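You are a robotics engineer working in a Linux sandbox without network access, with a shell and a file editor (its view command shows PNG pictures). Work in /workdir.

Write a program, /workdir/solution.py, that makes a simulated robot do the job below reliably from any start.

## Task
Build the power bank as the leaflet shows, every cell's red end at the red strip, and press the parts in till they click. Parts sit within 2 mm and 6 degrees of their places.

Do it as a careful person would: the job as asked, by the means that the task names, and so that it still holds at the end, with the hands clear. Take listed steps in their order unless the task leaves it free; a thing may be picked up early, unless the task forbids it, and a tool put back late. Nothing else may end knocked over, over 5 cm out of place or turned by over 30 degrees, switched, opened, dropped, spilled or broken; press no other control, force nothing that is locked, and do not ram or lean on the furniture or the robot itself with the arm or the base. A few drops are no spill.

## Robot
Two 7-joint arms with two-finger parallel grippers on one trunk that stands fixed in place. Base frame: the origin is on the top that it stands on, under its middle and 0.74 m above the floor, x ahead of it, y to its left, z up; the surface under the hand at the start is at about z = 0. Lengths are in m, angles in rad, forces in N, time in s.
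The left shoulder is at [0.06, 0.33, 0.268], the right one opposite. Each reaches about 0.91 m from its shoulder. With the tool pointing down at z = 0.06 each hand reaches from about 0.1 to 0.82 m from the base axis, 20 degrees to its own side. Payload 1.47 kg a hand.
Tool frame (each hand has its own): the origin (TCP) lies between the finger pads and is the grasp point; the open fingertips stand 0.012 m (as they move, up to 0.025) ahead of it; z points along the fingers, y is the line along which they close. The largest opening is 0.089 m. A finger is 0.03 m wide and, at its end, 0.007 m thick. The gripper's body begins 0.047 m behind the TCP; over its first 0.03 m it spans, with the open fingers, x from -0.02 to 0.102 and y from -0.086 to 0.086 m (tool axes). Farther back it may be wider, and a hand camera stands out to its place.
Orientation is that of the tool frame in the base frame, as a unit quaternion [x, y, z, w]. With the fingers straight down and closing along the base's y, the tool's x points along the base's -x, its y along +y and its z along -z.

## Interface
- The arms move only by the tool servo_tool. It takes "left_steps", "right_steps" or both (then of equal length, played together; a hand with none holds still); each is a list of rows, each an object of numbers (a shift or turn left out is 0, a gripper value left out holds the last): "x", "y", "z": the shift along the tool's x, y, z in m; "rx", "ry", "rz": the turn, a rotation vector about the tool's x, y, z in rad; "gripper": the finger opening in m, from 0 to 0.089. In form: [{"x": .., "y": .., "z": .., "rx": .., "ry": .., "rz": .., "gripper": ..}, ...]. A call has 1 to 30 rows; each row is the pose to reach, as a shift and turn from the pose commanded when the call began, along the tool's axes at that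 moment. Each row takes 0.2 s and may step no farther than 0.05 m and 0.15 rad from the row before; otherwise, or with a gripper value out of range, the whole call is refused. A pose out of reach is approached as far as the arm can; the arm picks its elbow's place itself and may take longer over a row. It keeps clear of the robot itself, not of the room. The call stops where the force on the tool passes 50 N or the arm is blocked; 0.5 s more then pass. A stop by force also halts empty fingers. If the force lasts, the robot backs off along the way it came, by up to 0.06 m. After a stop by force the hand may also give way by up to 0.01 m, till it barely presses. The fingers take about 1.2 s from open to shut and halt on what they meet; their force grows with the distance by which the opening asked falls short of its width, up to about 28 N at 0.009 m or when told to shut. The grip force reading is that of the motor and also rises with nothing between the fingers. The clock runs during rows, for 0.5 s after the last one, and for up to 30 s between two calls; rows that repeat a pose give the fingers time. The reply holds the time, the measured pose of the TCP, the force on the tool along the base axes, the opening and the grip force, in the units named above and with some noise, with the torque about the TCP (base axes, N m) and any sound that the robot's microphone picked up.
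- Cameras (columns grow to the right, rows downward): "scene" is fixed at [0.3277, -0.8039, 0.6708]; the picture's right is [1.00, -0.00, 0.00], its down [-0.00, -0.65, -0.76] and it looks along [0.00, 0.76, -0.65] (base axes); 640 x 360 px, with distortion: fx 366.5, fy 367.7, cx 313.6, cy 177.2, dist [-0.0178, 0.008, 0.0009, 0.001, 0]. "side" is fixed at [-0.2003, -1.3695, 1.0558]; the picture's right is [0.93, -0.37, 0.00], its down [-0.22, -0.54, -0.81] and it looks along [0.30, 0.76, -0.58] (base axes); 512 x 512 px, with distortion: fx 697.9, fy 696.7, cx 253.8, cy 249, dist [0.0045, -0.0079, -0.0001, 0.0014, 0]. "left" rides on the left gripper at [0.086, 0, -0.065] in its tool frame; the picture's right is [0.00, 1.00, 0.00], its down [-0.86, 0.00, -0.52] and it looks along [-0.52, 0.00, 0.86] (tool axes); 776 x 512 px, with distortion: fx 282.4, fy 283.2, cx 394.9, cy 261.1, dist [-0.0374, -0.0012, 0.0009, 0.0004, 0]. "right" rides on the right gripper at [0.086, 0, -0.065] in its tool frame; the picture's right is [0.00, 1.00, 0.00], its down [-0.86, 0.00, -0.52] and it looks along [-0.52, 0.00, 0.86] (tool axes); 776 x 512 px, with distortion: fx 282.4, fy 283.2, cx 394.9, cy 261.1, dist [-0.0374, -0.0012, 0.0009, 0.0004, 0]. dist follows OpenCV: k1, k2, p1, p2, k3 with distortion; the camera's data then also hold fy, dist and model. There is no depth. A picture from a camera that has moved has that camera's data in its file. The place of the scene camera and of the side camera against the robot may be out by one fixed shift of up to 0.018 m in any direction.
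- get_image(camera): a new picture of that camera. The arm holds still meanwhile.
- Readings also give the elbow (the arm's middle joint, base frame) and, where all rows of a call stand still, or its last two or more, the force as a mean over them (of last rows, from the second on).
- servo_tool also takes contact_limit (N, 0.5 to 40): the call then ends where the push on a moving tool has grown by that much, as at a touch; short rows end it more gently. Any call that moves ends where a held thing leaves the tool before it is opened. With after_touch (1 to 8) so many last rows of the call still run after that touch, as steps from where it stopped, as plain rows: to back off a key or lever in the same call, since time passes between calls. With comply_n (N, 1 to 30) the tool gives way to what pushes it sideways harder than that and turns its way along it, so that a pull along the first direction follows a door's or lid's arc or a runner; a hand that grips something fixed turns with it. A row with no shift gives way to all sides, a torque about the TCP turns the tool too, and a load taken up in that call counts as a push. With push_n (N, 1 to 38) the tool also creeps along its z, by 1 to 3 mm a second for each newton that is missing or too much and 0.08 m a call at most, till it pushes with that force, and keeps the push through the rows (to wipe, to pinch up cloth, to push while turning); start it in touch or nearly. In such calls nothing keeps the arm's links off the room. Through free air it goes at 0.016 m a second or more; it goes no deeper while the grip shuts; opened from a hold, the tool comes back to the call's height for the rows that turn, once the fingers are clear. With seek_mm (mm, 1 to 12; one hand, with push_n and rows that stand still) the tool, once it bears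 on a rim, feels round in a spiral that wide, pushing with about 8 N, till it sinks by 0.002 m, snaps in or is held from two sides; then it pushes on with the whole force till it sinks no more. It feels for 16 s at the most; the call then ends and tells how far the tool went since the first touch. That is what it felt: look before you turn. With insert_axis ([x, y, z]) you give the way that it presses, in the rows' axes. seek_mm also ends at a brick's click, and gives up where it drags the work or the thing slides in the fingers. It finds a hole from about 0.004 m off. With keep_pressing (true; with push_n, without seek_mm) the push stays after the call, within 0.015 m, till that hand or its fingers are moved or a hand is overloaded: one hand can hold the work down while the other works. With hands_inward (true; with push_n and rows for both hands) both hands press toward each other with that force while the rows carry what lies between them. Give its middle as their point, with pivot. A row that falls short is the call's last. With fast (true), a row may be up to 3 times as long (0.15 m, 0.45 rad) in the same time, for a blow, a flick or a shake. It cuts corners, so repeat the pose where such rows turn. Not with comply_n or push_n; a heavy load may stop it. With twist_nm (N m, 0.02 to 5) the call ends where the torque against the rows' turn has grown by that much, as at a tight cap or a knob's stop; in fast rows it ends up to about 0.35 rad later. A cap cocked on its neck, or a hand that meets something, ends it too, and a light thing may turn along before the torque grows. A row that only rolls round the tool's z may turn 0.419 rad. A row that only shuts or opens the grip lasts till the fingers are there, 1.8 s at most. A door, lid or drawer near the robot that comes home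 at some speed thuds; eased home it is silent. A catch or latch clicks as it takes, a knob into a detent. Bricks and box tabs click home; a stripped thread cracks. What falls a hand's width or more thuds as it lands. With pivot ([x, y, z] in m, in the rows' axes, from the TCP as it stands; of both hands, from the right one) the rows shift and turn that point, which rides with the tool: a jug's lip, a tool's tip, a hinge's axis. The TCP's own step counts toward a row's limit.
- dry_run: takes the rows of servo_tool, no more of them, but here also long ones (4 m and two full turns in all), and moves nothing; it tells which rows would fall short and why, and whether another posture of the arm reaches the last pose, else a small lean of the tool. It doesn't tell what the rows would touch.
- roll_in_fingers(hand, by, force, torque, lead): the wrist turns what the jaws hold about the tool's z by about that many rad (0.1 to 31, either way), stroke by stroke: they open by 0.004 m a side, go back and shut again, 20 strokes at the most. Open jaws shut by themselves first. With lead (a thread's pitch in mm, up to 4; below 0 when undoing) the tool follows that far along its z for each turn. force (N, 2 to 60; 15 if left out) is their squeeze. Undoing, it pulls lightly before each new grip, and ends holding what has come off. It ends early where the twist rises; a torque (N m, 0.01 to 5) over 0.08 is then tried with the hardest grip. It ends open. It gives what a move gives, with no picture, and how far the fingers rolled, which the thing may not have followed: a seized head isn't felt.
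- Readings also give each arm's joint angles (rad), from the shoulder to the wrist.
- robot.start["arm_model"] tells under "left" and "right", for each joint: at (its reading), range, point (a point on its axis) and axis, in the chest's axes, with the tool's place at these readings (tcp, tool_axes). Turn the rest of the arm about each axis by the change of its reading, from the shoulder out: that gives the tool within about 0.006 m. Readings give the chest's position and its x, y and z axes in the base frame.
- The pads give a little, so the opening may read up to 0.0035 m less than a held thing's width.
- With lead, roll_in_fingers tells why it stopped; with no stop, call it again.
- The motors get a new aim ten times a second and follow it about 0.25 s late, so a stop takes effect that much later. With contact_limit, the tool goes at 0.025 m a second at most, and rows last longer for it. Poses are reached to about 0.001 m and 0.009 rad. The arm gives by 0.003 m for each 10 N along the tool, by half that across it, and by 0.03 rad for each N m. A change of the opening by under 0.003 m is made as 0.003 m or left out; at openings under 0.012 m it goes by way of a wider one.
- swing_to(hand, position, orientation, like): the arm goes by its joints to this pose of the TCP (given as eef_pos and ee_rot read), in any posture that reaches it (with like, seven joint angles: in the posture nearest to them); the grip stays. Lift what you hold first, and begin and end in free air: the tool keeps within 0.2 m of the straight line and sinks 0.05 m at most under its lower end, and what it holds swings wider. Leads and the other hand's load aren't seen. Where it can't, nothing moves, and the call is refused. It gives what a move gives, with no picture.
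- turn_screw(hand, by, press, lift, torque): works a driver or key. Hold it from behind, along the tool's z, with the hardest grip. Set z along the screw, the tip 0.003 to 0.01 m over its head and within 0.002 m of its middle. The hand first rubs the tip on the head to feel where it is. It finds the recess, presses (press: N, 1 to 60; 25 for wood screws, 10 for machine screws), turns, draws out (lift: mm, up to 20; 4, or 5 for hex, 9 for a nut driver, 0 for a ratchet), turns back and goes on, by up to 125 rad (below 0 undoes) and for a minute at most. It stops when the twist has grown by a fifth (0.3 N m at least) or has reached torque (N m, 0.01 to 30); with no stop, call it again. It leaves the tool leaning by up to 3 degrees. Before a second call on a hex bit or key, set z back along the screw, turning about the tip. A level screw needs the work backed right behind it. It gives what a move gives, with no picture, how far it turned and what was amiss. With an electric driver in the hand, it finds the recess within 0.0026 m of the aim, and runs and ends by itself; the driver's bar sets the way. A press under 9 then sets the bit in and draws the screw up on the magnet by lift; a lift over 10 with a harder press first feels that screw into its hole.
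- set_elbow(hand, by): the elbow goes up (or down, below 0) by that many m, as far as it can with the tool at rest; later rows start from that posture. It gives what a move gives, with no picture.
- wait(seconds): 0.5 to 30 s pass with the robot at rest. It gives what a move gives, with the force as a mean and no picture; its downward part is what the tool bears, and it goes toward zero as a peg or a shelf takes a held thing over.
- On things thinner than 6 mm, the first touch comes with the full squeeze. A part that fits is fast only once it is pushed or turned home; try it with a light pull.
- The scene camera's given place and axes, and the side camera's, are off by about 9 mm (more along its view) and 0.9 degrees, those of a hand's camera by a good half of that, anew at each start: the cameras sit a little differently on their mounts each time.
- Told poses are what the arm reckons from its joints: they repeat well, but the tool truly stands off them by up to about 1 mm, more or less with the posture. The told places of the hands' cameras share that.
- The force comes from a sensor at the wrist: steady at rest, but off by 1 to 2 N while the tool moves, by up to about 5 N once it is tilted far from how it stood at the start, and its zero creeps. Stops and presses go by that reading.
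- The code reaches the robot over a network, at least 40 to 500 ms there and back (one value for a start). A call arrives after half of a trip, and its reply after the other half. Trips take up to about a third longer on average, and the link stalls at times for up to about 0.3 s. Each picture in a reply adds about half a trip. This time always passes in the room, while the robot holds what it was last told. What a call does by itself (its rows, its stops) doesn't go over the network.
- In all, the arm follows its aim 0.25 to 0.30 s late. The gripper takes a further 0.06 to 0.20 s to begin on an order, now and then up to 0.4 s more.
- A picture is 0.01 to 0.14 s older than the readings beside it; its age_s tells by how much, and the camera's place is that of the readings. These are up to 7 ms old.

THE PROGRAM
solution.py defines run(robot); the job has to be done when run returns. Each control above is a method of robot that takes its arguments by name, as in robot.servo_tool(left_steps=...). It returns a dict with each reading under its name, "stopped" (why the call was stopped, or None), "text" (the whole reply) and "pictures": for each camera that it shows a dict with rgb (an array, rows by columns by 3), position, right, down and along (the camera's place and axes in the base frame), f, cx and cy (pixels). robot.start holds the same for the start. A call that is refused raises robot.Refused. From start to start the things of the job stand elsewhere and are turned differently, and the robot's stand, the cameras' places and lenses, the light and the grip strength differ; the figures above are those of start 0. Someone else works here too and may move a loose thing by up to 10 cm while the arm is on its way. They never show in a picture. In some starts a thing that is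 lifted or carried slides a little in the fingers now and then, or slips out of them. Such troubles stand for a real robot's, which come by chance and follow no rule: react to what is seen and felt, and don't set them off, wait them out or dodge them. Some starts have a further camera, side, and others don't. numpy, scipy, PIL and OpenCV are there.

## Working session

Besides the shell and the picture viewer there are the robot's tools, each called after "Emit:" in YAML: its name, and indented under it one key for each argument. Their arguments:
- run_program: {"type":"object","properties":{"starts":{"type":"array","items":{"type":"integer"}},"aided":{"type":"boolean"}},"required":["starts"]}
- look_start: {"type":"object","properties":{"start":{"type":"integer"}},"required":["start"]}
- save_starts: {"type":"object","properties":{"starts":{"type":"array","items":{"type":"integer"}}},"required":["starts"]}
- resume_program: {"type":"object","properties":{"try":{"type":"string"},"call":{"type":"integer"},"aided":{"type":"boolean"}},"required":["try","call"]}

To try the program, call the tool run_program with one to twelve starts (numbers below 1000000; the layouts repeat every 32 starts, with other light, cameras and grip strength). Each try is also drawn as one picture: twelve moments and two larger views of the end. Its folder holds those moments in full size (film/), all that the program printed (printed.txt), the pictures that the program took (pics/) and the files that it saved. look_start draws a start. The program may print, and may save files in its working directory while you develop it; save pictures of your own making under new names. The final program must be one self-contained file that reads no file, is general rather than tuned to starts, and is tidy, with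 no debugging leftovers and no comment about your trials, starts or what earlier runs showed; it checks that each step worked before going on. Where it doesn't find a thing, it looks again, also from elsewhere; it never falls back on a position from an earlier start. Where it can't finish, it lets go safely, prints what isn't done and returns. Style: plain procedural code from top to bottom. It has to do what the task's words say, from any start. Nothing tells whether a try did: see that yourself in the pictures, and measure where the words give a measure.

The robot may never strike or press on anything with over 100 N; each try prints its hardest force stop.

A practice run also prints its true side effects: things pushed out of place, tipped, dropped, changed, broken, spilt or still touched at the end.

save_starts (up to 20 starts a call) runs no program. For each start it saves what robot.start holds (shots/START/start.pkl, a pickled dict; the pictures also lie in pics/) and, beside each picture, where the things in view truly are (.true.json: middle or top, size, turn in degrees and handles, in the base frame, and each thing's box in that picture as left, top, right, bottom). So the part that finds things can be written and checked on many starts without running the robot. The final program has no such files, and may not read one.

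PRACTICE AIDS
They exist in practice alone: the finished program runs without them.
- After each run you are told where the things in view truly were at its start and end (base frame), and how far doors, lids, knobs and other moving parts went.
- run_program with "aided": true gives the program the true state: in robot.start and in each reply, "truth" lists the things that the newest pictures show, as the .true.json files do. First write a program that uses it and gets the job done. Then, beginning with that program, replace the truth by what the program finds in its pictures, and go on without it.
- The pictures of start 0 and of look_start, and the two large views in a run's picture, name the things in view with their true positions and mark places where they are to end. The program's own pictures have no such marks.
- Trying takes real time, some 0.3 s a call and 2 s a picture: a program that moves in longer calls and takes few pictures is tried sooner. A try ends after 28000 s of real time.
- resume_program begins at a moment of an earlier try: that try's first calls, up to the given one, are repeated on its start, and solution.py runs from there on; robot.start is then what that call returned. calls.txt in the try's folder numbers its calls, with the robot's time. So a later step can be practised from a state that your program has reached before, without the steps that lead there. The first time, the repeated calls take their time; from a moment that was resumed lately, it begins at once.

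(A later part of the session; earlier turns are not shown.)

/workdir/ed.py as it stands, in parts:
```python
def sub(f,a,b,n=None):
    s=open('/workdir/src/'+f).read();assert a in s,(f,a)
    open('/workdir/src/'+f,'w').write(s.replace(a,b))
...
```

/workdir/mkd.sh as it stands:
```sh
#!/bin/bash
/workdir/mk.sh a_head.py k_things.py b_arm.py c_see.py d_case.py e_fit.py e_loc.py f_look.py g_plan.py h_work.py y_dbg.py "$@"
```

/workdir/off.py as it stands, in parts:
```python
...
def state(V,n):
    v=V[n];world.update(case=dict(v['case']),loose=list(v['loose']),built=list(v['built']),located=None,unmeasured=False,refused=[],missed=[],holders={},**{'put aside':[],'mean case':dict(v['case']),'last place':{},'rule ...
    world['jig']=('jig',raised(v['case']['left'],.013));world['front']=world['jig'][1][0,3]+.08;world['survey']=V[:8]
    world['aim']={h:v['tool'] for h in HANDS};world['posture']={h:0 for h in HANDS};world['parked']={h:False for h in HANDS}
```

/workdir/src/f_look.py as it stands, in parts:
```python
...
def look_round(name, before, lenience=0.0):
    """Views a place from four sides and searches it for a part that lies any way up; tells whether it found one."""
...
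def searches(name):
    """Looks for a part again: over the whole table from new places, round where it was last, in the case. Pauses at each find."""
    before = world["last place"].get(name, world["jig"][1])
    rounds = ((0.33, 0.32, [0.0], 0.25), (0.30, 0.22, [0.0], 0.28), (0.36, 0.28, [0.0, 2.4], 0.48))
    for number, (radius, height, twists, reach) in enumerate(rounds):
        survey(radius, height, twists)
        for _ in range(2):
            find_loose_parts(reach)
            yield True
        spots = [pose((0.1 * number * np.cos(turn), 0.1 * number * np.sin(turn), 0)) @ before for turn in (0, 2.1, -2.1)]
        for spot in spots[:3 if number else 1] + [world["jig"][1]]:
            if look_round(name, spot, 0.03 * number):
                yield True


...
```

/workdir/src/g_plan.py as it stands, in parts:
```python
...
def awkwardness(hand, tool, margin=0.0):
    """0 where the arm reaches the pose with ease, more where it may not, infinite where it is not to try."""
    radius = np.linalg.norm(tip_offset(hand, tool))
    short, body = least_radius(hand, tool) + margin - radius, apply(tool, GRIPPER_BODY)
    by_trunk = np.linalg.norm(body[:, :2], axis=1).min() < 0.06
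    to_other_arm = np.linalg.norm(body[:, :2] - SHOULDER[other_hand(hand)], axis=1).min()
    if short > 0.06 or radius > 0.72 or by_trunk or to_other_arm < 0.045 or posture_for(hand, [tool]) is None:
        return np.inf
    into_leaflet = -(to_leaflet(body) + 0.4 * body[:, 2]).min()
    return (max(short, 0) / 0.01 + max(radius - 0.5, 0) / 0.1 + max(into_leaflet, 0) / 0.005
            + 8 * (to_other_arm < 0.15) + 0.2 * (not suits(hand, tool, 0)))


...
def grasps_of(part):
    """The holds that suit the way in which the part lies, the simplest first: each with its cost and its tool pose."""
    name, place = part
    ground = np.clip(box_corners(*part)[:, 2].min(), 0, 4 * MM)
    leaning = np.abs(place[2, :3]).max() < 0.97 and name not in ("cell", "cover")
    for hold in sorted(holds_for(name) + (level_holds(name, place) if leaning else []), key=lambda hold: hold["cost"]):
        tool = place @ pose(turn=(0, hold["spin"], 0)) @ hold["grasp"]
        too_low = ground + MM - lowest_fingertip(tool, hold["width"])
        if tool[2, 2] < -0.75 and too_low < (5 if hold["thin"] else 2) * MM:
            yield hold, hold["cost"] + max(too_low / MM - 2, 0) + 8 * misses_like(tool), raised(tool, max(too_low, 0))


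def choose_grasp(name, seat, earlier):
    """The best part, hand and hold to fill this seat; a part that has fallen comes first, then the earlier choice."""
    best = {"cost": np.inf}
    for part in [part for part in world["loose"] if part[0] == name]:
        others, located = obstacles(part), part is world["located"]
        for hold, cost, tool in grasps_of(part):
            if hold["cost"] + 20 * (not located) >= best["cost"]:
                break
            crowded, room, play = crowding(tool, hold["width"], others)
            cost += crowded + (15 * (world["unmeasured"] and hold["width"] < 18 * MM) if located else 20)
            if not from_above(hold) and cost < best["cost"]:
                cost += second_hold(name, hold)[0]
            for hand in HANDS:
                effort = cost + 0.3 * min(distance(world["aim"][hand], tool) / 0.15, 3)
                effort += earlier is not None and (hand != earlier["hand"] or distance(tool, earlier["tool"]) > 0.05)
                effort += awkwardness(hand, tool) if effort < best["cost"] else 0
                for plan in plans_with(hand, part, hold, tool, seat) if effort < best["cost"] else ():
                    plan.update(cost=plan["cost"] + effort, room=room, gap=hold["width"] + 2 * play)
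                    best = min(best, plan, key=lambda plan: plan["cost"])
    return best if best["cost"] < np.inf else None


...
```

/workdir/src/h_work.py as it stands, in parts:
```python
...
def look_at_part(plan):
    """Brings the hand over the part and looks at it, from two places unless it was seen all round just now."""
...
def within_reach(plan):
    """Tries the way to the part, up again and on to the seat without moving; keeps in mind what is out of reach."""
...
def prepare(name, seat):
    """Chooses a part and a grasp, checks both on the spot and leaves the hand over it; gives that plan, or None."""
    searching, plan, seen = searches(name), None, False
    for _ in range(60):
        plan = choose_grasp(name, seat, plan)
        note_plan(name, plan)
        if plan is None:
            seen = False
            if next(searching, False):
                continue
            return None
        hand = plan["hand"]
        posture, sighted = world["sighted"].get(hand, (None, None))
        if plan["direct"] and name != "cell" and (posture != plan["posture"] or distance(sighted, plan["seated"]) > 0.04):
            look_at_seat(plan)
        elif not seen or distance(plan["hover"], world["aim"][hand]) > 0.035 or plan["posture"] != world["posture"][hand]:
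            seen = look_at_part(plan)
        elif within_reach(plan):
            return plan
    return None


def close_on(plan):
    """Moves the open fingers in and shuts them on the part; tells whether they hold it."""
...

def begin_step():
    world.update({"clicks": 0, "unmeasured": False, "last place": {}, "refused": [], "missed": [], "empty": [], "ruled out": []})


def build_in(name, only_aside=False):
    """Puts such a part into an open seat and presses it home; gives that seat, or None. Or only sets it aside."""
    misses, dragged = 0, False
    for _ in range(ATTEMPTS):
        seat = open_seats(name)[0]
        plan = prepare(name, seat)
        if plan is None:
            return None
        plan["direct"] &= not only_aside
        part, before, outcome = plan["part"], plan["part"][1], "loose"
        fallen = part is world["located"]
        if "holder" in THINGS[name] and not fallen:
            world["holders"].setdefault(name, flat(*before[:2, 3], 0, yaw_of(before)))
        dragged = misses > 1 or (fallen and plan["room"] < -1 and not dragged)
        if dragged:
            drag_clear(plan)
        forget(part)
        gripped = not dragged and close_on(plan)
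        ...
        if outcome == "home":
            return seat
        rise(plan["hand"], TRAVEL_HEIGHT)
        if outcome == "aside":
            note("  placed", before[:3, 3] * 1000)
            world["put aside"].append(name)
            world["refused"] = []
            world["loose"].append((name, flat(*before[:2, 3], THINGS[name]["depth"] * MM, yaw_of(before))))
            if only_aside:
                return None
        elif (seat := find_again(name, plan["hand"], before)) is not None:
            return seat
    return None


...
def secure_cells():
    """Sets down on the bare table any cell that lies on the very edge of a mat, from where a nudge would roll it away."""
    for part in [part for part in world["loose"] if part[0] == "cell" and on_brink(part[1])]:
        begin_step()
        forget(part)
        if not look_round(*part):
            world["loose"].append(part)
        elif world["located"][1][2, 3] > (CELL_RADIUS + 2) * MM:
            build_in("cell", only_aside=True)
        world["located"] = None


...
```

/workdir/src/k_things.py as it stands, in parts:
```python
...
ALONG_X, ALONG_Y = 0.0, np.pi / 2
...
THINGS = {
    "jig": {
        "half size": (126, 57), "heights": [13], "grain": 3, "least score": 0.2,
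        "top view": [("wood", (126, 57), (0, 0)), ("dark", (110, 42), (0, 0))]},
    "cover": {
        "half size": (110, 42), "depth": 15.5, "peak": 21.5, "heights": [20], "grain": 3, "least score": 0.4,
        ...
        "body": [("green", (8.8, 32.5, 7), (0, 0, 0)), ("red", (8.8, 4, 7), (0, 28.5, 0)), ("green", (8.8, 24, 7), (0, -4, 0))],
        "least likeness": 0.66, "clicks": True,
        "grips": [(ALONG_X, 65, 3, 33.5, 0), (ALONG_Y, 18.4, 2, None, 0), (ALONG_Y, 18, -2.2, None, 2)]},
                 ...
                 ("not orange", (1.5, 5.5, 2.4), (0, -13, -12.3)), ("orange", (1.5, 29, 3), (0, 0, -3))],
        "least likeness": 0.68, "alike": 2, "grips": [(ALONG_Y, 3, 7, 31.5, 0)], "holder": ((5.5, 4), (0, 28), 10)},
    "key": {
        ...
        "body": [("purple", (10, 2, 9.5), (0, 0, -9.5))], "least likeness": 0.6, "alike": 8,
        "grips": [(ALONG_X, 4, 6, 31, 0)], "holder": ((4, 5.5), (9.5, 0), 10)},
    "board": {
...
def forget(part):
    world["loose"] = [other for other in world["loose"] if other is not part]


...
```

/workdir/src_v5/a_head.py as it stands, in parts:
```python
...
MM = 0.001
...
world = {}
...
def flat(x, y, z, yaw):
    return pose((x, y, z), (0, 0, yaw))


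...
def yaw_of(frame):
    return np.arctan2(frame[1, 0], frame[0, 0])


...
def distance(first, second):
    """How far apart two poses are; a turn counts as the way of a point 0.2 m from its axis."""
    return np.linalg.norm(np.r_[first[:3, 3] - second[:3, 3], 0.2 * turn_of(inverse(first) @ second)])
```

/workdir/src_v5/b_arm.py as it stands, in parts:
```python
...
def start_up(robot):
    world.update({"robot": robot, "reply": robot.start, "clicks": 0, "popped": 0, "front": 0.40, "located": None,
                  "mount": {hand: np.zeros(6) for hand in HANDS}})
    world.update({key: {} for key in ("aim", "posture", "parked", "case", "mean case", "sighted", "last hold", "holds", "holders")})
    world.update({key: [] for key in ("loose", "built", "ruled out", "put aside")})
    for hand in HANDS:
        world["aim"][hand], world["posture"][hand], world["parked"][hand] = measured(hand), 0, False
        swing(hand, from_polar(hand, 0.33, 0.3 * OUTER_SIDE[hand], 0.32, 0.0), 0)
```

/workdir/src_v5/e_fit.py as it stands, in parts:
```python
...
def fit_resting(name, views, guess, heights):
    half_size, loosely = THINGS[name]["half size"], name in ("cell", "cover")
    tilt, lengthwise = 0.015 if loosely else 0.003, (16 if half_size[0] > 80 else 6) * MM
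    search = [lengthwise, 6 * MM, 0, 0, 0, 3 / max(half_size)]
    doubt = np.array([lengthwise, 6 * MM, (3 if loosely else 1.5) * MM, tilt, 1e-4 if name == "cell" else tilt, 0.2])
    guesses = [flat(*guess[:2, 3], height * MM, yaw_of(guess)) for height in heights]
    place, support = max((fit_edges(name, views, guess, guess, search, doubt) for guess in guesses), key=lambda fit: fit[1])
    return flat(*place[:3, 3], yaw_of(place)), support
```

```bash
cd /workdir; python3 - <<'E'
import glob,re,numpy as np,collections
O=[]
for f in sorted(glob.glob('runs/0[34]*/notes.txt')):
    L=open(f).read().split('\n')
    for i,(a,b) in enumerate(zip(L,L[1:])):
        if a.startswith('  located cell'):
            s=float(re.search(r's(\d\.\d+)',a).group(1));c=np.array([float(x) for x in re.findall(r'-?\d+\.?\d*',a[a.index('['):a.index(']')])])
            sup=re.search(r' s(\d\.\d+)',b).group(1) if b.startswith('  close 0 ') else '-'
            e=''
            if 'true' in a: t=np.array([float(x) for x in re.findall(r'-?\d+\.?\d*',a[a.index('array('):])[:3]]);e='e%.0f'%np.linalg.norm(t-c)
            nx=next((l.split()[0] for l in L[i+1:i+14] if re.match(r'  (MISSED|held|set down|located|drag)',l)),'')
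            O.append((s,'%s %.2f z%.0f %s %s %s'%(f[5:8]+f[14:-10],s,c[2],sup,e,nx)))
print(' | '.join(o for s,o in sorted(O) if s>.63 and not o.startswith('045155')))
E
sed -n '/^plan cell call 10[0-9] /,$p' runs/045_start141/notes.txt | grep -n -v "^  case\|^  in above\|^  held\|after\|push\|press" | sed -n '60,190p' | cut -c1-140
```

```text
045141 0.64 z37 -  located | 045141 0.65 z36 -  located | 045141 0.66 z36 0.37  MISSED | 045141 0.66 z37 -  located | 045141 0.67 z37 0.36  MISSED | 045141 0.67 z38 -  located | 045141 0.68 z39 0.36  MISSED | 045141 0.69 z38 -  drag | 045141 0.70 z38 -  located | 045141 0.70 z38 -  located | 045141 0.70 z38 -  located | 045141 0.72 z38 -  located | 044122 0.73 z16 1.00 e1 set | 03848 0.76 z9 0.98 e2 held | 03848 0.77 z26 0.73 e4 held | 044126 0.78 z13 - e2 held | 045141 0.78 z8 0.86   | 03733 0.79 z9 0.96  held | 03733 0.80 z9 0.98  held | 03735 0.80 z8 0.99  held | 03735 0.80 z9 0.97  held | 03852 0.80 z24 0.76 e0 held | 03735 0.81 z32 -  set | 03737 0.81 z9 0.97  held | 03738 0.81 z9 0.99  held | 03846 0.81 z11 1.00 e1 set | 03846 0.81 z13 0.99 e2 held | 03968 0.81 z8 0.99 e3 held | 040117 0.81 z8 1.00  held | 044120 0.81 z8 0.99 e1 held | 045128 0.81 z8 -  located | 03733 0.82 z9 -  located | 03740 0.82 z13 0.99  held | 03846 0.82 z24 0.88 e1 set | 03846 0.82 z9 0.99 e2 held | 03846 0.82 z9 1.00 e2 located | 03852 0.82 z8 0.96 e3 held | 03971 0.82 z11 0.80 e1 held | 040114 0.82 z14 -  set | 040116 0.82 z9 0.97  set | 044120 0.82 z8 1.00 e2 held | 044121 0.82 z9 0.99 e2 held | 045141 0.82 z13 0.98  set | 045141 0.82 z8 0.99  held | 045154 0.82 z8 0.99  set | 03738 0.83 z9 0.97  held | 03738 0.83 z9 0.98  held | 03740 0.83 z16 0.99  held | 03846 0.83 z9 0.99 e3 held | 040100 0.83 z12 0.99  held | 040100 0.83 z13 -  located | 044125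 0.83 z8 1.00 e3 set | 03740 0.84 z14 -  held | 045128 0.84 z12 0.98  set | 045128 0.84 z9 0.99  held | 045154 0.84 z12 0.99  set | 03741 0.85 z8 0.99  held | 03741 0.85 z8 0.99  held | 03846 0.85 z9 - e2 located | 03846 0.85 z9 0.98 e1 held | 03968 0.85 z8 - e3 located | 040119 0.85 z8 0.98  held | 04096 0.85 z9 0.98  set | 044126 0.85 z8 0.94 e1 held | 03744 0.86 z9 0.99  held | 044125 0.87 z9 - e1 located
```

```bash
cd /workdir; grep -n "^plan cell\|LOST\|located\|MISSED\|drag\|^!!\|placed\|  close" runs/045_start141/notes.txt | awk -F: '$1<20 || $1>195' | cut -c1-130 | sed 's/  */ /g' | head -100
```

```text
3: located cell s0.82 [230.6 402.4 13. ] yaw -4 tilt 21 None view 22
4: close 0 [230.7 403. 12.6] -4 s0.98 ;
5:plan cell call 88 t161 left cost 1.5 w65 room 15.0 gap 77 p1 [230.7 403. 12.6] r192 tw2.7 lean 0.00 0.00
7:plan cell call 94 t186 left cost 0.9 w65 room 15.0 gap 77 p1 [230.7 403. 12.6] r192 tw2.7 lean 0.00 0.00
10:!! 105 left stopped in row 1 (left hand): the held thing left the tool; the commanded pose is now the measured one
11: look round LOST [248.7 411.1 65.4]
12: located cell s0.61 [286.4 354.7 25.4] yaw -17 tilt 178 None view 27
13: located cell s0.59 [287.1 351.1 24.8] yaw -20 tilt 179 None view 31
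14: close 0 [287.1 352.8 15.7] 162 s0.99 ;
15:plan cell call 133 t262 left cost 20.4 w65 room 26.2 gap 77 p0 [350. 585.2 12. ] r386 tw1.8 lean 0.00 0.00
16: close 0.035 [350.2 584. 8.1] -37 s1.00 ;
17:plan cell call 139 t274 left cost 20.2 w65 room 25.8 gap 77 p0 [350.2 584. 8.1] r386 tw1.8 lean 0.00 0.00
196:plan cell call 691 t1257 left cost 13.1 w18 room 965.7 gap 30 p-1 FETCH z-1.0 [ 32.1 254.5 8.9] r100 tw0.4 lean -0.05 0.13
198:plan cell call 692 t1257 left cost 14.3 w18 room 987.8 gap 30 p-1 FETCH z-1.0 [ 32.1 254.5 8.9] r100 tw0.4 lean 0.13 0.06
200:plan cell call 695 t1263 left cost 14.0 w18 room 949.5 gap 30 p-1 FETCH z-1.0 [ 32.1 254.5 8.9] r100 tw0.4 lean 0.25 0.12
202:plan cell call 696 t1263 left cost 14.2 w18 room 987.8 gap 30 p-1 FETCH z-1.0 [ 32.1 254.5 8.9] r100 tw0.4 lean 0.13 0.06
204:plan cell call 697 t1263 left cost 14.5 w18 room 825.5 gap 30 p-1 FETCH z-0.9 [ 32.1 254.5 8.9] r70 tw0.5 lean -0.19 0.35
205:plan cell call 703 t1288 left cost 14.8 w18 room 879.1 gap 30 p-1 FETCH z-1.0 [ 32.1 254.5 8.9] r70 tw0.6 lean -0.03 0.31
206:plan cell call 708 t1301 left cost 15.1 w18 room 838.8 gap 30 p-1 FETCH z-0.9 [ 32.1 254.5 8.9] r101 tw-2.8 lean -0.14 0.38
207:plan cell call 713 t1315 left cost 15.2 w18 room 888.5 gap 30 p-1 FETCH z-1.0 [ 32.1 254.5 8.9] r100 tw-2.7 lean 0.02 0.31
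208:plan cell call 718 t1330 left cost 15.8 w18 room 791.1 gap 30 p-1 FETCH z-0.9 [ 32.1 254.5 8.9] r101 tw-2.7 lean 0.08 0.48
209:plan cell call 723 t1342 left cost 15.9 w18 room 838.3 gap 30 p-1 FETCH z-0.9 [ 32.1 254.5 8.9] r91 tw0.3 lean -0.26 0.33
211:plan cell call 727 t1352 left cost 14.3 w18 room 838.3 gap 30 p-1 FETCH z-0.9 [ 32.1 254.5 8.9] r91 tw0.3 lean -0.26 0.33
213:plan cell call 728 t1352 left cost 15.0 w18 room 825.1 gap 30 p-1 FETCH z-0.9 [ 32.1 254.5 8.9] r100 tw0.2 lean -0.37 0.31
215:plan cell call 731 t1359 left cost 15.0 w18 room 825.1 gap 30 p-1 FETCH z-0.9 [ 32.1 254.5 8.9] r100 tw0.2 lean -0.37 0.31
218: look round LOST [184.1 67.2 18.8]
219: located cell s0.82 [179.7 80.3 8.4] yaw -101 tilt 61 None view 112
220: close 0 [180.4 80.3 8.5] -100 s0.99 ;
221:plan cell call 759 t1422 left cost 0.2 w65 room 31.9 gap 77 p0 [180.4 80.3 8.5] r277 tw2.5 lean 0.00 0.00
223:plan cell call 762 t1432 left cost 0.2 w65 room 31.9 gap 77 p0 [180.4 80.3 8.5] r277 tw2.5 lean 0.00 0.00
232:plan cell call 787 t1472 left cost 46.5 w18 room -3.1 gap 30 p0 FETCH z-1.0 [287.1 352.8 15.7] r229 tw1.2 lean 0.06 0.13
233: close 0.035 [286.1 353. 15.3] 162 s1.00 ;
234:plan cell call 794 t1481 left cost 22.1 w65 room 53.2 gap 77 p0 [286.1 353. 15.3] r234 tw-0.4 lean 0.00 0.00
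235: close 0.035 [287.4 353.7 15. ] 162 s1.00 ;
236:plan cell call 800 t1489 left cost 20.6 w65 room 52.9 gap 77 p0 [287.4 353.7 15. ] r235 tw-0.4 lean 0.00 0.00
244:plan cell None
245:plan cell None
246:plan cell None
247: located cell s0.67 [319.8 64.5 36.6] yaw -90 tilt 0 None view 133
248: close 0 [320.5 65. 31.8] -90 s0.36 ;
249:plan cell call 863 t1597 right cost 3.2 w65 room 0.3 gap 77 p0 [319.8 64.5 36.6] r472 tw0.6 lean -0.00 -0.00
251:plan cell call 866 t1609 right cost 2.7 w65 room 0.3 gap 77 p0 [319.8 64.5 36.6] r472 tw0.6 lean -0.00 -0.00
253: MISSED op 0.0
254: look round LOST [319.8 64.5 36.6]
255: located cell s0.72 [320.3 152.1 38. ] yaw -86 tilt 3 None view 138
256: located cell s0.66 [320.1 129.6 36.5] yaw -88 tilt 0 None view 142
257: close 0 [313.7 129.5 31.4] -90 s0.37 ;
258:plan cell call 900 t1674 left cost 3.4 w65 room 0.3 gap 77 p0 [320.1 129.6 36.5] r328 tw-0.9 lean 0.00 -0.00
260:plan cell call 906 t1700 left cost 2.7 w65 room 0.3 gap 77 p0 [320.1 129.6 36.5] r328 tw-0.9 lean 0.00 -0.00
262: MISSED op 0.0
263: look round LOST [320.1 129.6 36.5]
264: located cell s0.61 [322.1 127.2 38.5] yaw -89 tilt 7 None view 147
265: close 0 [320.9 129.3 31.6] -89 s0.45 ;
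266:plan cell None
267:plan cell None
268:plan cell None
269: located cell s0.66 [319.1 155.4 36.6] yaw -91 tilt 2 None view 159
270: located cell s0.67 [319.2 64.2 37.6] yaw -93 tilt 2 None view 163
271: located cell s0.69 [319.9 152.9 38.1] yaw -85 tilt 6 None view 167
272:plan cell call 991 t1865 left cost 5.6 w65 room -0.4 gap 77 p0 [319.9 152.9 38.1] r314 tw-0.9 lean -0.04 0.06
274:plan cell call 997 t1890 left cost 4.9 w65 room -0.4 gap 77 p0 [319.9 152.9 38.1] r314 tw-0.9 lean -0.04 0.06
275: drag [-4.9 61.8 0. ] touch -16.3
276: look round LOST [319.9 152.9 38.1]
277: located cell s0.70 [322.3 63.8 37.9] yaw -95 tilt 6 None view 172
278: located cell s0.70 [323.2 150. 38. ] yaw -89 tilt 8 None view 176
279: located cell s0.68 [323.6 64.8 38.9] yaw -95 tilt 4 None view 180
280: close 0 [321.1 62. 37.4] -89 s0.36 ;
281:plan cell call 1051 t1994 left cost 2.2 w65 room 1.1 gap 77 p0 [323.6 64.8 38.9] r369 tw2.3 lean -0.04 0.04
283:plan cell call 1054 t2003 left cost 2.0 w65 room 1.1 gap 77 p0 [323.6 64.8 38.9] r369 tw2.3 lean -0.04 0.04
285: MISSED op 0.0
286: look round LOST [323.6 64.8 38.9]
287: located cell s0.70 [323.7 150.2 37.9] yaw -89 tilt 1 None view 185
288: located cell s0.62 [322. 148.6 37.2] yaw -89 tilt 5 None view 189
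289: close 0 [321.5 153.1 33.7] -89 s0.34 ;
290:plan cell None
291:plan cell None
292:plan cell None
293: located cell s0.64 [319.5 155.6 36.6] yaw -90 tilt 0 None view 201
294: located cell s0.61 [318.9 155.4 34.9] yaw -90 tilt 14 None view 205
295: close 0 [319.6 150.9 26.4] -90 s0.44 ;
296: located cell s0.65 [319.3 155.4 36.1] yaw -91 tilt 6 None view 209
297: located cell s0.62 [318.4 155.4 34.9] yaw -90 tilt 14 None view 213
298: close 0 [319.7 151.7 24.9] -89 s0.52 ;
299:plan cell call 1192 t2273 right cost 24.6 w65 room 26.2 gap 77 p0 [526. 89.2 12. ] r629 tw2.3 lean -0.29 -0.28
300: close 0.035 [524.6 84.9 8.6] -4 s0.97 ;
301:plan cell call 1201 t2300 right cost 23.7 w65 room 24.6 gap 77 p0 [524.6 84.9 8.6] r625 tw2.3 lean -0.29 -0.28
312: close 0.035 [ 299.3 -267.9 16.3] 104 s1.00 ;
323: close 0.035 [ 365.4 -433. 17.6] 15 s1.00 ;
327: placed [159.7 67.2 19.5]
331: close 0.035 [162.3 65.2 15.5] 82 s1.00 ;
```

```bash
cd /workdir; cat > e2.py <<'E'
from ed import *
sub('g_plan.py','''    return (max(short, 0) / 0.01 + max(radius''','''    return (max(short, 0) / 0.01 + max(short - margin - 0.008, 0) / 0.0016 + max(radius''')
sub('g_plan.py','''def choose_grasp(name, seat, earlier):
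    """The best part, hand and hold to fill this seat; a part that has fallen comes first, then the earlier choice."""''','''def choose_grasp(name, seat, earlier, loyalty):
    """The best part, hand and hold to fill this seat; a part that has fallen comes first, then the earlier choice."""''')
sub('g_plan.py','''effort += earlier is not None and (hand != earlier["hand"] or distance(tool, earlier["tool"]) > 0.05)''','''effort += loyalty * bool(earlier and (hand != earlier["hand"] or distance(tool, earlier["tool"]) > 0.03))''')
sub('g_plan.py','''        if tool[2, 2] < -0.75 and too_low < (5 if hold["thin"] else 2) * MM:''','''        wanted = hold["rim"] is None or not world["only aside"]
        if wanted and tool[2, 2] < -0.75 and too_low < (5 if hold["thin"] else 2) * MM:''')
sub('h_work.py','''    searching, plan, seen = searches(name), None, False
    for _ in range(60):
        plan = choose_grasp(name, seat, plan)''','''    searching, plan, seen, looks = searches(name), None, False, 0
    for _ in range(100):
        plan = choose_grasp(name, seat, plan, max(looks / 2, 1))''')
sub('h_work.py','''            seen = look_at_part(plan)
        elif within_reach(plan):
            return plan
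''','''            seen = look_at_part(plan)
            looks = seen * (looks + 1)
        elif within_reach(plan):
            return plan
        else:
            looks = 0
''')
sub('h_work.py','''def begin_step():
    world.update({"clicks": 0, "unmeasured": False, "last place": {}, "refused": [], "missed": [], "empty": [], "ruled out": []})


def build_in(name, only_aside=False):
    """Puts such a part into an open seat and presses it home; gives that seat, or None. Or only sets it aside."""''','''def begin_step(only_aside=False):
    world.update({"only aside": only_aside, "clicks": 0, "unmeasured": False, "last place": {}})
    world.update({key: [] for key in ("refused", "missed", "empty", "ruled out")})


def build_in(name):
    """Puts such a part into an open seat and presses it home, and gives that seat; None if it fails or is only to go aside."""''')
sub('h_work.py','''        plan["direct"] &= not only_aside
''','')
sub('h_work.py','            if only_aside:\n','            if world["only aside"]:\n')
sub('h_work.py','''        begin_step()
        forget(part)''','''        begin_step(only_aside=True)
        forget(part)''')
sub('h_work.py','build_in("cell", only_aside=True)','build_in("cell")')
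sub('b_arm.py','("loose", "built", "ruled out", "put aside")','("loose", "built", "ruled out", "put aside")')
sub('k_things.py','''"least likeness": 0.66, "clicks": True,''','''"least likeness": 0.76, "clicks": True,''')
sub('f_look.py','look_round(name, spot, 0.03 * number)','look_round(name, spot, 0.03 * number * (name != "cell"))')
sub('k_things.py','''"alike": 2, "grips": [(ALONG_Y, 3, 7, 31.5, 0)], "holder"''','''"alike": 2, "grips": [(ALONG_Y, 3, 7, 31.5, 0), (ALONG_X, 58, 6, None, 3)],
        "holder"''')
sub('k_things.py','''"grips": [(ALONG_X, 4, 6, 31, 0)], "holder"''','''"grips": [(ALONG_X, 4, 6, 31, 0), (ALONG_Y, 20, 6, None, 3)], "holder"''')
sub('e_fit.py','''    return flat(*place[:3, 3], yaw_of(place)), support''','''    return flat(*place[:2, 3], max(place[2, 3], (THINGS[name]["depth"] - 0.5) * MM), yaw_of(place)), support''')
sub('off.py','','') if 0 else None
E
python3 e2.py; sed -i "s/'last place':{},/'last place':{},'only aside':False,/" off.py; ./mkd.sh t_drop.py && python3 undef.py; grep -n "def awkwardness" -A14 src/g_plan.py; grep -n "margin\|awkwardness(" src/h_work.py src/g_plan.py | grep awkw | cut -c1-170
```

```text
2019 ../solution.py
unused []
24:def awkwardness(hand, tool, margin=0.0):
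25-    """0 where the arm reaches the pose with ease, more where it may not, infinite where it is not to try."""
26-    radius = np.linalg.norm(tip_offset(hand, tool))
27-    short, body = least_radius(hand, tool) + margin - radius, apply(tool, GRIPPER_BODY)
28-    by_trunk = np.linalg.norm(body[:, :2], axis=1).min() < 0.06
29-    to_other_arm = np.linalg.norm(body[:, :2] - SHOULDER[other_hand(hand)], axis=1).min()
30-    if short > 0.06 or radius > 0.72 or by_trunk or to_other_arm < 0.045 or posture_for(hand, [tool]) is None:
31-        return np.inf
32-    into_leaflet = -(to_leaflet(body) + 0.4 * body[:, 2]).min()
33-    return (max(short, 0) / 0.01 + max(short - margin - 0.008, 0) / 0.0016 + max(radius - 0.5, 0) / 0.1 + max(into_leaflet, 0) / 0.005
34-            + 8 * (to_other_arm < 0.15) + 0.2 * (not suits(hand, tool, 0)))
35-
36-
37-def obstacles(part):
38-    """Points on the case and on the other things near this part."""
src/h_work.py:50:    asides = [aside for aside in asides if awkwardness(hand, aside, 0.02) < 0.25 + awkwardness(hand, hover, 0.02)
src/h_work.py:324:               key=lambda tool: awkwardness(hand, tool) + distance(tool, world["aim"][hand]))
src/h_work.py:366:    handy = lambda tool: awkwardness(hand, tool, 0.08) + 3 * np.linalg.norm(tool[:2, 3] - jig[:2, 3])
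src/g_plan.py:24:def awkwardness(hand, tool, margin=0.0):
src/g_plan.py:188:            detour = awkwardness(hand, seated) if fits_in and suits(hand, seated, posture) else np.inf
src/g_plan.py:224:                effort += awkwardness(hand, tool) if effort < best["cost"] else 0
src/g_plan.py:265:                choices.append((cost + awkwardness(plan["hand"], tool), tool))
```

Emit:
run_program:
  starts: [187,186,184,173,156,157,158,159]

```text
start 187: the program ran to its end; ended at 1058 s after 694 calls; force stops 0; side effects: none; picture: runs/048_start187/film.png
truly, at the start (base frame, m): red contact strip middle [0.443, 0.08, 0.013], turned -90.0 degrees; white contact strip middle [0.403, 0.08, 0.013], turned -90.0 degrees; orange port plate middle [0.253, -0.678, 0.014], turned -79.0 degrees; white torch lens middle [0.226, -0.576, 0.014], turned -79.0 degrees; purple key panel middle [0.236, -0.627, 0.014], turned -79.0 degrees; green round cell middle [0.299, 0.207, 0.016], turned 136.0 degrees; green round cell middle [0.094, 0.167, 0.009], turned 154.0 degrees; green round cell middle [0.285, 0.131, 0.014], turned -90.0 degrees; green round cell middle [0.095, 0.044, 0.009], turned -101.0 degrees; green round cell middle [0.199, 0.052, 0.012], turned -87.0 degrees; green round cell middle [0.221, -0.004, 0.013], turned 1.0 degrees; green round cell middle [0.146, -0.2, 0.009], turned -153.0 degrees; green round cell middle [0.329, -0.022, 0.013], turned 153.0 degrees; blue socket board middle [0.207, -0.473, 0.02], turned -79.0 degrees; charge display middle [0.217, -0.527, 0.014], turned -79.0 degrees; yellow cell bar middle [0.287, -0.559, 0.016], turned -79.0 degrees
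truly, at the end (base frame, m): red contact strip middle [0.356, -0.202, 0.024], turned -90.0 degrees; white contact strip middle [0.285, -0.202, 0.024], turned -90.0 degrees; orange port plate middle [0.321, -0.325, 0.025], turned -90.0 degrees; white torch lens middle [0.283, -0.306, 0.025], turned -90.0 degrees; purple key panel middle [0.358, -0.306, 0.025], turned -90.0 degrees; green round cell middle [0.32, -0.213, 0.024], turned -89.0 degrees; green round cell middle [0.32, -0.277, 0.024], turned -90.0 degrees; green round cell middle [0.32, -0.191, 0.024], turned -90.0 degrees; green round cell middle [0.32, -0.17, 0.024], turned -90.0 degrees; green round cell middle [0.32, -0.127, 0.024], turned -90.0 degrees; green round cell middle [0.32, -0.148, 0.024], turned -90.0 degrees; blue socket board middle [0.321, -0.306, 0.021], turned -90.0 degrees; charge display middle [0.32, -0.304, 0.028], turned -90.0 degrees; yellow cell bar middle [0.32, -0.201, 0.035], turned -90.0 degrees; orange power bank lid middle [0.32, -0.22, 0.042], turned -90.0 degrees; blue kit mat middle [0.319, -0.554, 0.01], turned -79.0 degrees

start 186: the program ran to its end; ended at 1454 s after 798 calls; force stops 1, the hardest at 50 N; side effects: none; picture: runs/048_start186/film.png
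truly, at the start (base frame, m): red contact strip middle [0.439, 0.277, 0.013], turned -90.0 degrees; white contact strip middle [0.399, 0.277, 0.013], turned -90.0 degrees; orange port plate middle [0.178, -0.401, 0.014], turned -100.0 degrees; white torch lens middle [0.189, -0.297, 0.014], turned -100.0 degrees; purple key panel middle [0.18, -0.348, 0.014], turned -100.0 degrees; green round cell middle [0.362, 0.499, 0.009], turned 72.0 degrees; green round cell middle [0.278, 0.397, 0.016], turned -48.0 degrees; green round cell middle [0.281, 0.328, 0.014], turned -90.0 degrees; green round cell middle [0.191, 0.343, 0.011], turned 81.0 degrees; green round cell middle [0.286, 0.277, 0.013], turned -88.0 degrees; green round cell middle [0.221, 0.218, 0.013], turned -3.0 degrees; green round cell middle [0.281, 0.192, 0.014], turned 90.0 degrees; green round cell middle [0.281, 0.158, 0.014], turned -90.0 degrees; blue socket board middle [0.207, -0.193, 0.02], turned -100.0 degrees; charge display middle [0.198, -0.247, 0.014], turned -100.0 degrees; yellow cell bar middle [0.252, -0.303, 0.016], turned -100.0 degrees
truly, at the end (base frame, m): red contact strip middle [0.355, -0.002, 0.024], turned -90.0 degrees; white contact strip middle [0.285, -0.002, 0.024], turned -90.0 degrees; orange port plate middle [0.32, -0.125, 0.025], turned -90.0 degrees; white torch lens middle [0.283, -0.106, 0.025], turned -90.0 degrees; purple key panel middle [0.358, -0.106, 0.025], turned -90.0 degrees; green round cell middle [0.32, 0.073, 0.024], turned -90.0 degrees; green round cell middle [0.32, -0.055, 0.024], turned -90.0 degrees; green round cell middle [0.32, -0.034, 0.024], turned -90.0 degrees; green round cell middle [0.32, -0.077, 0.024], turned -90.0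 degrees; green round cell middle [0.32, -0.012, 0.024], turned -90.0 degrees; green round cell middle [0.32, 0.009, 0.024], turned -90.0 degrees; green round cell middle [0.32, 0.03, 0.024], turned -90.0 degrees; green round cell middle [0.32, 0.052, 0.024], turned -90.0 degrees; blue socket board middle [0.32, -0.106, 0.021], turned -90.0 degrees; charge display middle [0.32, -0.104, 0.028], turned -90.0 degrees; yellow cell bar middle [0.32, -0.001, 0.035], turned -90.0 degrees

start 184: the program ran to its end; ended at 1403 s after 892 calls; force stops 0; side effects: none; picture: runs/048_start184/film.png
truly, at the start (base frame, m): red contact strip middle [0.493, 0.593, 0.013], turned -97.0 degrees; white contact strip middle [0.454, 0.597, 0.013], turned -97.0 degrees; orange port plate middle [0.148, -0.124, 0.014], turned -106.0 degrees; white torch lens middle [0.17, -0.021, 0.014], turned -106.0 degrees; purple key panel middle [0.156, -0.071, 0.014], turned -106.0 degrees; green round cell middle [0.35, 0.729, 0.014], turned -97.0 degrees; green round cell middle [0.254, 0.729, 0.011], turned 60.0 degrees; green round cell middle [0.33, 0.68, 0.014], turned -106.0 degrees; green round cell middle [0.348, 0.592, 0.013], turned 84.0 degrees; green round cell middle [0.199, 0.593, 0.009], turned -12.0 degrees; green round cell middle [0.33, 0.56, 0.014], turned -97.0 degrees; green round cell middle [0.117, 0.443, 0.009], turned 75.0 degrees; green round cell middle [0.202, 0.328, 0.009], turned -102.0 degrees; blue socket board middle [0.199, 0.079, 0.02], turned -106.0 degrees; charge display middle [0.184, 0.027, 0.014], turned -106.0 degrees; yellow cell bar middle [0.232, -0.034, 0.016], turned -106.0 degrees
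truly, at the end (base frame, m): red contact strip middle [0.356, 0.298, 0.024], turned -90.0 degrees; white contact strip middle [0.285, 0.298, 0.024], turned -90.0 degrees; orange port plate middle [0.321, 0.175, 0.025], turned -90.0 degrees; green round cell middle [0.32, 0.266, 0.024], turned -90.0 degrees; green round cell middle [0.32, 0.287, 0.024], turned -90.0 degrees; green round cell middle [0.32, 0.309, 0.024], turned -90.0 degrees; green round cell middle [0.32, 0.33, 0.024], turned -90.0 degrees; green round cell middle [0.32, 0.351, 0.024], turned -90.0 degrees; green round cell middle [0.32, 0.373, 0.024], turned -90.0 degrees; green round cell middle [0.32, 0.223, 0.024], turned -90.0 degrees; green round cell middle [0.32, 0.244, 0.024], turned -90.0 degrees; blue socket board middle [0.32, 0.194, 0.021], turned -90.0 degrees; charge display middle [0.32, 0.196, 0.028], turned -90.0 degrees; yellow cell bar middle [0.32, 0.299, 0.035], turned -90.0 degrees; orange power bank lid middle [0.32, 0.28, 0.042], turned -90.0 degrees; blue cell mat middle [0.396, 0.604, 0.005], turned -97.0 degrees

start 173: the program ran to its end; ended at 1261 s after 766 calls; force stops 0; side effects: none; picture: runs/048_start173/film.png
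truly, at the start (base frame, m): red contact strip middle [0.443, 0.38, 0.013], turned -90.0 degrees; white contact strip middle [0.403, 0.38, 0.013], turned -90.0 degrees; orange port plate middle [0.273, -0.389, 0.014], turned -76.0 degrees; white torch lens middle [0.24, -0.289, 0.014], turned -76.0 degrees; purple key panel middle [0.253, -0.339, 0.014], turned -76.0 degrees; green round cell middle [0.349, 0.584, 0.009], turned -38.0 degrees; green round cell middle [0.156, 0.54, 0.009], turned 111.0 degrees; green round cell middle [0.353, 0.473, 0.013], turned 28.0 degrees; green round cell middle [0.24, 0.483, 0.014], turned 69.0 degrees; green round cell middle [0.229, 0.404, 0.013], turned -5.0 degrees; green round cell middle [0.36, 0.345, 0.013], turned -42.0 degrees; green round cell middle [0.285, 0.353, 0.016], turned 161.0 degrees; green round cell middle [0.062, 0.213, 0.009], turned 95.0 degrees; blue socket board middle [0.214, -0.187, 0.02], turned -76.0 degrees; charge display middle [0.228, -0.24, 0.014], turned -76.0 degrees; yellow cell bar middle [0.3, -0.268, 0.016], turned -76.0 degrees
truly, at the end (base frame, m): red contact strip middle [0.356, 0.098, 0.024], turned -90.0 degrees; white contact strip middle [0.285, 0.098, 0.024], turned -90.0 degrees; orange port plate middle [0.32, -0.025, 0.025], turned -90.0 degrees; white torch lens middle [0.282, -0.006, 0.025], turned -90.0 degrees; purple key panel middle [0.358, -0.006, 0.025], turned -90.0 degrees; green round cell middle [0.32, 0.087, 0.024], turned -90.0 degrees; green round cell middle [0.32, 0.066, 0.024], turned -90.0 degrees; green round cell middle [0.32, 0.13, 0.024], turned -90.0 degrees; green round cell middle [0.32, 0.109, 0.024], turned -90.0 degrees; green round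 cell middle [0.32, 0.152, 0.024], turned -90.0 degrees; green round cell middle [0.32, 0.173, 0.024], turned -90.0 degrees; green round cell middle [0.32, 0.045, 0.024], turned -90.0 degrees; green round cell middle [0.32, 0.023, 0.024], turned -90.0 degrees; blue socket board middle [0.32, -0.006, 0.021], turned -90.0 degrees; charge display middle [0.32, -0.004, 0.028], turned -90.0 degrees; yellow cell bar middle [0.32, 0.099, 0.035], turned -90.0 degrees

start 156: the program ran to its end; ended at 1020 s after 625 calls; force stops 0; side effects: none; picture: runs/048_start156/film.png
truly, at the start (base frame, m): red contact strip middle [0.467, 0.082, 0.013], turned -98.0 degrees; white contact strip middle [0.427, 0.088, 0.013], turned -98.0 degrees; orange port plate middle [0.17, -0.604, 0.014], turned -109.0 degrees; white torch lens middle [0.198, -0.503, 0.014], turned -109.0 degrees; purple key panel middle [0.181, -0.552, 0.014], turned -109.0 degrees; green round cell middle [0.397, 0.171, 0.013], turned -8.0 degrees; green round cell middle [0.294, 0.219, 0.015], turned -59.0 degrees; green round cell middle [0.173, 0.129, 0.009], turned 18.0 degrees; green round cell middle [0.313, 0.121, 0.014], turned -98.0 degrees; green round cell middle [0.308, 0.087, 0.014], turned 82.0 degrees; green round cell middle [0.218, 0.055, 0.011], turned 92.0 degrees; green round cell middle [0.093, -0.145, 0.009], turned 4.0 degrees; green round cell middle [0.32, 0.002, 0.014], turned 93.0 degrees; blue socket board middle [0.232, -0.404, 0.02], turned -109.0 degrees; charge display middle [0.214, -0.456, 0.014], turned -109.0 degrees; yellow cell bar middle [0.259, -0.519, 0.016], turned -109.0 degrees
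truly, at the end (base frame, m): red contact strip middle [0.355, -0.202, 0.024], turned -90.0 degrees; white contact strip middle [0.285, -0.202, 0.024], turned -90.0 degrees; orange port plate middle [0.32, -0.325, 0.025], turned -90.0 degrees; white torch lens middle [0.282, -0.306, 0.025], turned -90.0 degrees; purple key panel middle [0.358, -0.306, 0.025], turned -90.0 degrees; green round cell middle [0.32, -0.277, 0.024], turned -90.0 degrees; green round cell middle [0.32, -0.255, 0.024], turned -90.0 degrees; green round cell middle [0.32, -0.148, 0.024], turned 90.0 degrees; green round cell middle [0.32, -0.213, 0.024], turned -90.0 degrees; green round cell middle [0.32, -0.191, 0.024], turned -90.0 degrees; green round cell middle [0.32, -0.17, 0.024], turned -90.0 degrees; green round cell middle [0.32, -0.234, 0.024], turned -90.0 degrees; green round cell middle [0.32, -0.127, 0.024], turned -90.0 degrees; blue socket board middle [0.32, -0.306, 0.021], turned -90.0 degrees; charge display middle [0.32, -0.304, 0.028], turned -90.0 degrees; yellow cell bar middle [0.32, -0.201, 0.035], turned -90.0 degrees

start 157: the program ran to its end; ended at 1306 s after 812 calls; force stops 0; side effects: none; picture: runs/048_start157/film.png
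truly, at the start (base frame, m): red contact strip middle [0.47, 0.075, 0.013], turned -89.0 degrees; white contact strip middle [0.43, 0.074, 0.013], turned -89.0 degrees; orange port plate middle [0.208, -0.607, 0.014], turned -107.0 degrees; white torch lens middle [0.231, -0.505, 0.014], turned -107.0 degrees; purple key panel middle [0.217, -0.554, 0.014], turned -107.0 degrees; green round cell middle [0.225, 0.319, 0.009], turned -120.0 degrees; green round cell middle [0.112, 0.179, 0.009], turned -101.0 degrees; green round cell middle [0.098, 0.096, 0.009], turned -179.0 degrees; green round cell middle [0.312, 0.088, 0.014], turned -89.0 degrees; green round cell middle [0.313, 0.054, 0.014], turned 91.0 degrees; green round cell middle [0.314, 0.02, 0.014], turned -89.0 degrees; green round cell middle [0.186, -0.061, 0.009], turned -108.0 degrees; green round cell middle [0.288, -0.04, 0.015], turned -28.0 degrees; blue socket board middle [0.261, -0.404, 0.02], turned -107.0 degrees; charge display middle [0.246, -0.457, 0.014], turned -107.0 degrees; yellow cell bar middle [0.293, -0.518, 0.016], turned -107.0 degrees
truly, at the end (base frame, m): red contact strip middle [0.356, -0.202, 0.024], turned -90.0 degrees; white contact strip middle [0.285, -0.202, 0.024], turned -90.0 degrees; orange port plate middle [0.32, -0.325, 0.025], turned -90.0 degrees; white torch lens middle [0.283, -0.306, 0.025], turned -90.0 degrees; purple key panel middle [0.358, -0.306, 0.025], turned -90.0 degrees; green round cell middle [0.32, -0.255, 0.024], turned -90.0 degrees; green round cell middle [0.32, -0.277, 0.024], turned -90.0 degrees; green round cell middle [0.32, -0.17, 0.024], turned -90.0 degrees; green round cell middle [0.32, -0.234, 0.024], turned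 -90.0 degrees; green round cell middle [0.32, -0.213, 0.024], turned -90.0 degrees; green round cell middle [0.32, -0.191, 0.024], turned -90.0 degrees; green round cell middle [0.32, -0.127, 0.024], turned -90.0 degrees; green round cell middle [0.32, -0.148, 0.024], turned -90.0 degrees; blue socket board middle [0.32, -0.306, 0.021], turned -90.0 degrees; charge display middle [0.32, -0.304, 0.028], turned -91.0 degrees; yellow cell bar middle [0.32, -0.201, 0.035], turned -90.0 degrees

start 158: the program ran to its end; ended at 1368 s after 774 calls; force stops 0; side effects: none; picture: runs/048_start158/film.png
truly, at the start (base frame, m): red contact strip middle [0.474, 0.243, 0.013], turned -81.0 degrees; white contact strip middle [0.435, 0.236, 0.013], turned -81.0 degrees; orange port plate middle [0.188, -0.539, 0.014], turned -96.0 degrees; white torch lens middle [0.192, -0.434, 0.014], turned -96.0 degrees; purple key panel middle [0.186, -0.485, 0.014], turned -96.0 degrees; green round cell middle [0.185, 0.304, 0.009], turned 21.0 degrees; green round cell middle [0.284, 0.366, 0.013], turned 0.0 degrees; green round cell middle [0.31, 0.267, 0.014], turned -81.0 degrees; green round cell middle [0.315, 0.234, 0.014], turned -81.0 degrees; green round cell middle [0.161, 0.252, 0.009], turned -54.0 degrees; green round cell middle [0.242, 0.144, 0.011], turned -84.0 degrees; green round cell middle [0.153, -0.02, 0.009], turned -135.0 degrees; green round cell middle [0.391, 0.09, 0.013], turned -2.0 degrees; blue socket board middle [0.202, -0.329, 0.02], turned -96.0 degrees; charge display middle [0.197, -0.384, 0.014], turned -96.0 degrees; yellow cell bar middle [0.255, -0.435, 0.016], turned -96.0 degrees
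truly, at the end (base frame, m): red contact strip middle [0.355, -0.102, 0.024], turned -90.0 degrees; white contact strip middle [0.285, -0.102, 0.024], turned -90.0 degrees; orange port plate middle [0.32, -0.225, 0.025], turned -90.0 degrees; white torch lens middle [0.283, -0.206, 0.025], turned -90.0 degrees; purple key panel middle [0.358, -0.206, 0.025], turned -90.0 degrees; green round cell middle [0.32, -0.177, 0.024], turned -90.0 degrees; green round cell middle [0.32, -0.134, 0.024], turned -90.0 degrees; green round cell middle [0.32, -0.091, 0.024], turned -90.0 degrees; green round cell middle [0.32, -0.112, 0.024], turned -90.0 degrees; green round cell middle [0.32, -0.155, 0.024], turned -90.0 degrees; green round cell middle [0.32, -0.07, 0.024], turned -90.0 degrees; green round cell middle [0.32, -0.027, 0.024], turned 90.0 degrees; green round cell middle [0.32, -0.048, 0.024], turned -90.0 degrees; blue socket board middle [0.32, -0.206, 0.021], turned -90.0 degrees; charge display middle [0.32, -0.204, 0.028], turned -90.0 degrees; yellow cell bar middle [0.32, -0.101, 0.035], turned -90.0 degrees

start 159: the program ran to its end; ended at 1526 s after 918 calls; force stops 0; side effects: none; picture: runs/048_start159/film.png
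truly, at the start (base frame, m): red contact strip middle [0.486, 0.315, 0.013], turned -81.0 degrees; white contact strip middle [0.447, 0.309, 0.013], turned -81.0 degrees; orange port plate middle [0.279, -0.44, 0.014], turned -81.0 degrees; white torch lens middle [0.255, -0.338, 0.014], turned -81.0 degrees; purple key panel middle [0.264, -0.389, 0.014], turned -81.0 degrees; green round cell middle [0.379, 0.531, 0.009], turned -97.0 degrees; green round cell middle [0.317, 0.374, 0.014], turned 99.0 degrees; green round cell middle [0.321, 0.31, 0.016], turned 45.0 degrees; green round cell middle [0.175, 0.316, 0.009], turned 13.0 degrees; green round cell middle [0.136, 0.165, 0.009], turned -42.0 degrees; green round cell middle [0.338, 0.24, 0.014], turned -81.0 degrees; green round cell middle [0.344, 0.206, 0.014], turned 99.0 degrees; green round cell middle [0.423, 0.229, 0.013], turned -6.0 degrees; blue socket board middle [0.238, -0.234, 0.02], turned -81.0 degrees; charge display middle [0.247, -0.288, 0.014], turned -81.0 degrees; yellow cell bar middle [0.317, -0.323, 0.016], turned -81.0 degrees
truly, at the end (base frame, m): red contact strip middle [0.356, -0.002, 0.024], turned -90.0 degrees; white contact strip middle [0.285, -0.002, 0.024], turned -90.0 degrees; orange port plate middle [0.32, -0.125, 0.025], turned -90.0 degrees; white torch lens middle [0.282, -0.106, 0.025], turned -90.0 degrees; purple key panel middle [0.358, -0.106, 0.025], turned -90.0 degrees; green round cell middle [0.32, 0.073, 0.024], turned 90.0 degrees; green round cell middle [0.32, -0.034, 0.024], turned -90.0 degrees; green round cell middle [0.32, 0.03, 0.024], turned -90.0 degrees; green round cell middle [0.32, -0.077, 0.024], turned 90.0 degrees; green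 round cell middle [0.32, -0.055, 0.024], turned -90.0 degrees; green round cell middle [0.32, -0.012, 0.024], turned -90.0 degrees; green round cell middle [0.32, 0.009, 0.024], turned -90.0 degrees; green round cell middle [0.32, 0.052, 0.024], turned -90.0 degrees; blue socket board middle [0.32, -0.106, 0.021], turned -90.0 degrees; charge display middle [0.32, -0.104, 0.028], turned -90.0 degrees; yellow cell bar middle [0.32, -0.001, 0.035], turned -90.0 degrees
```

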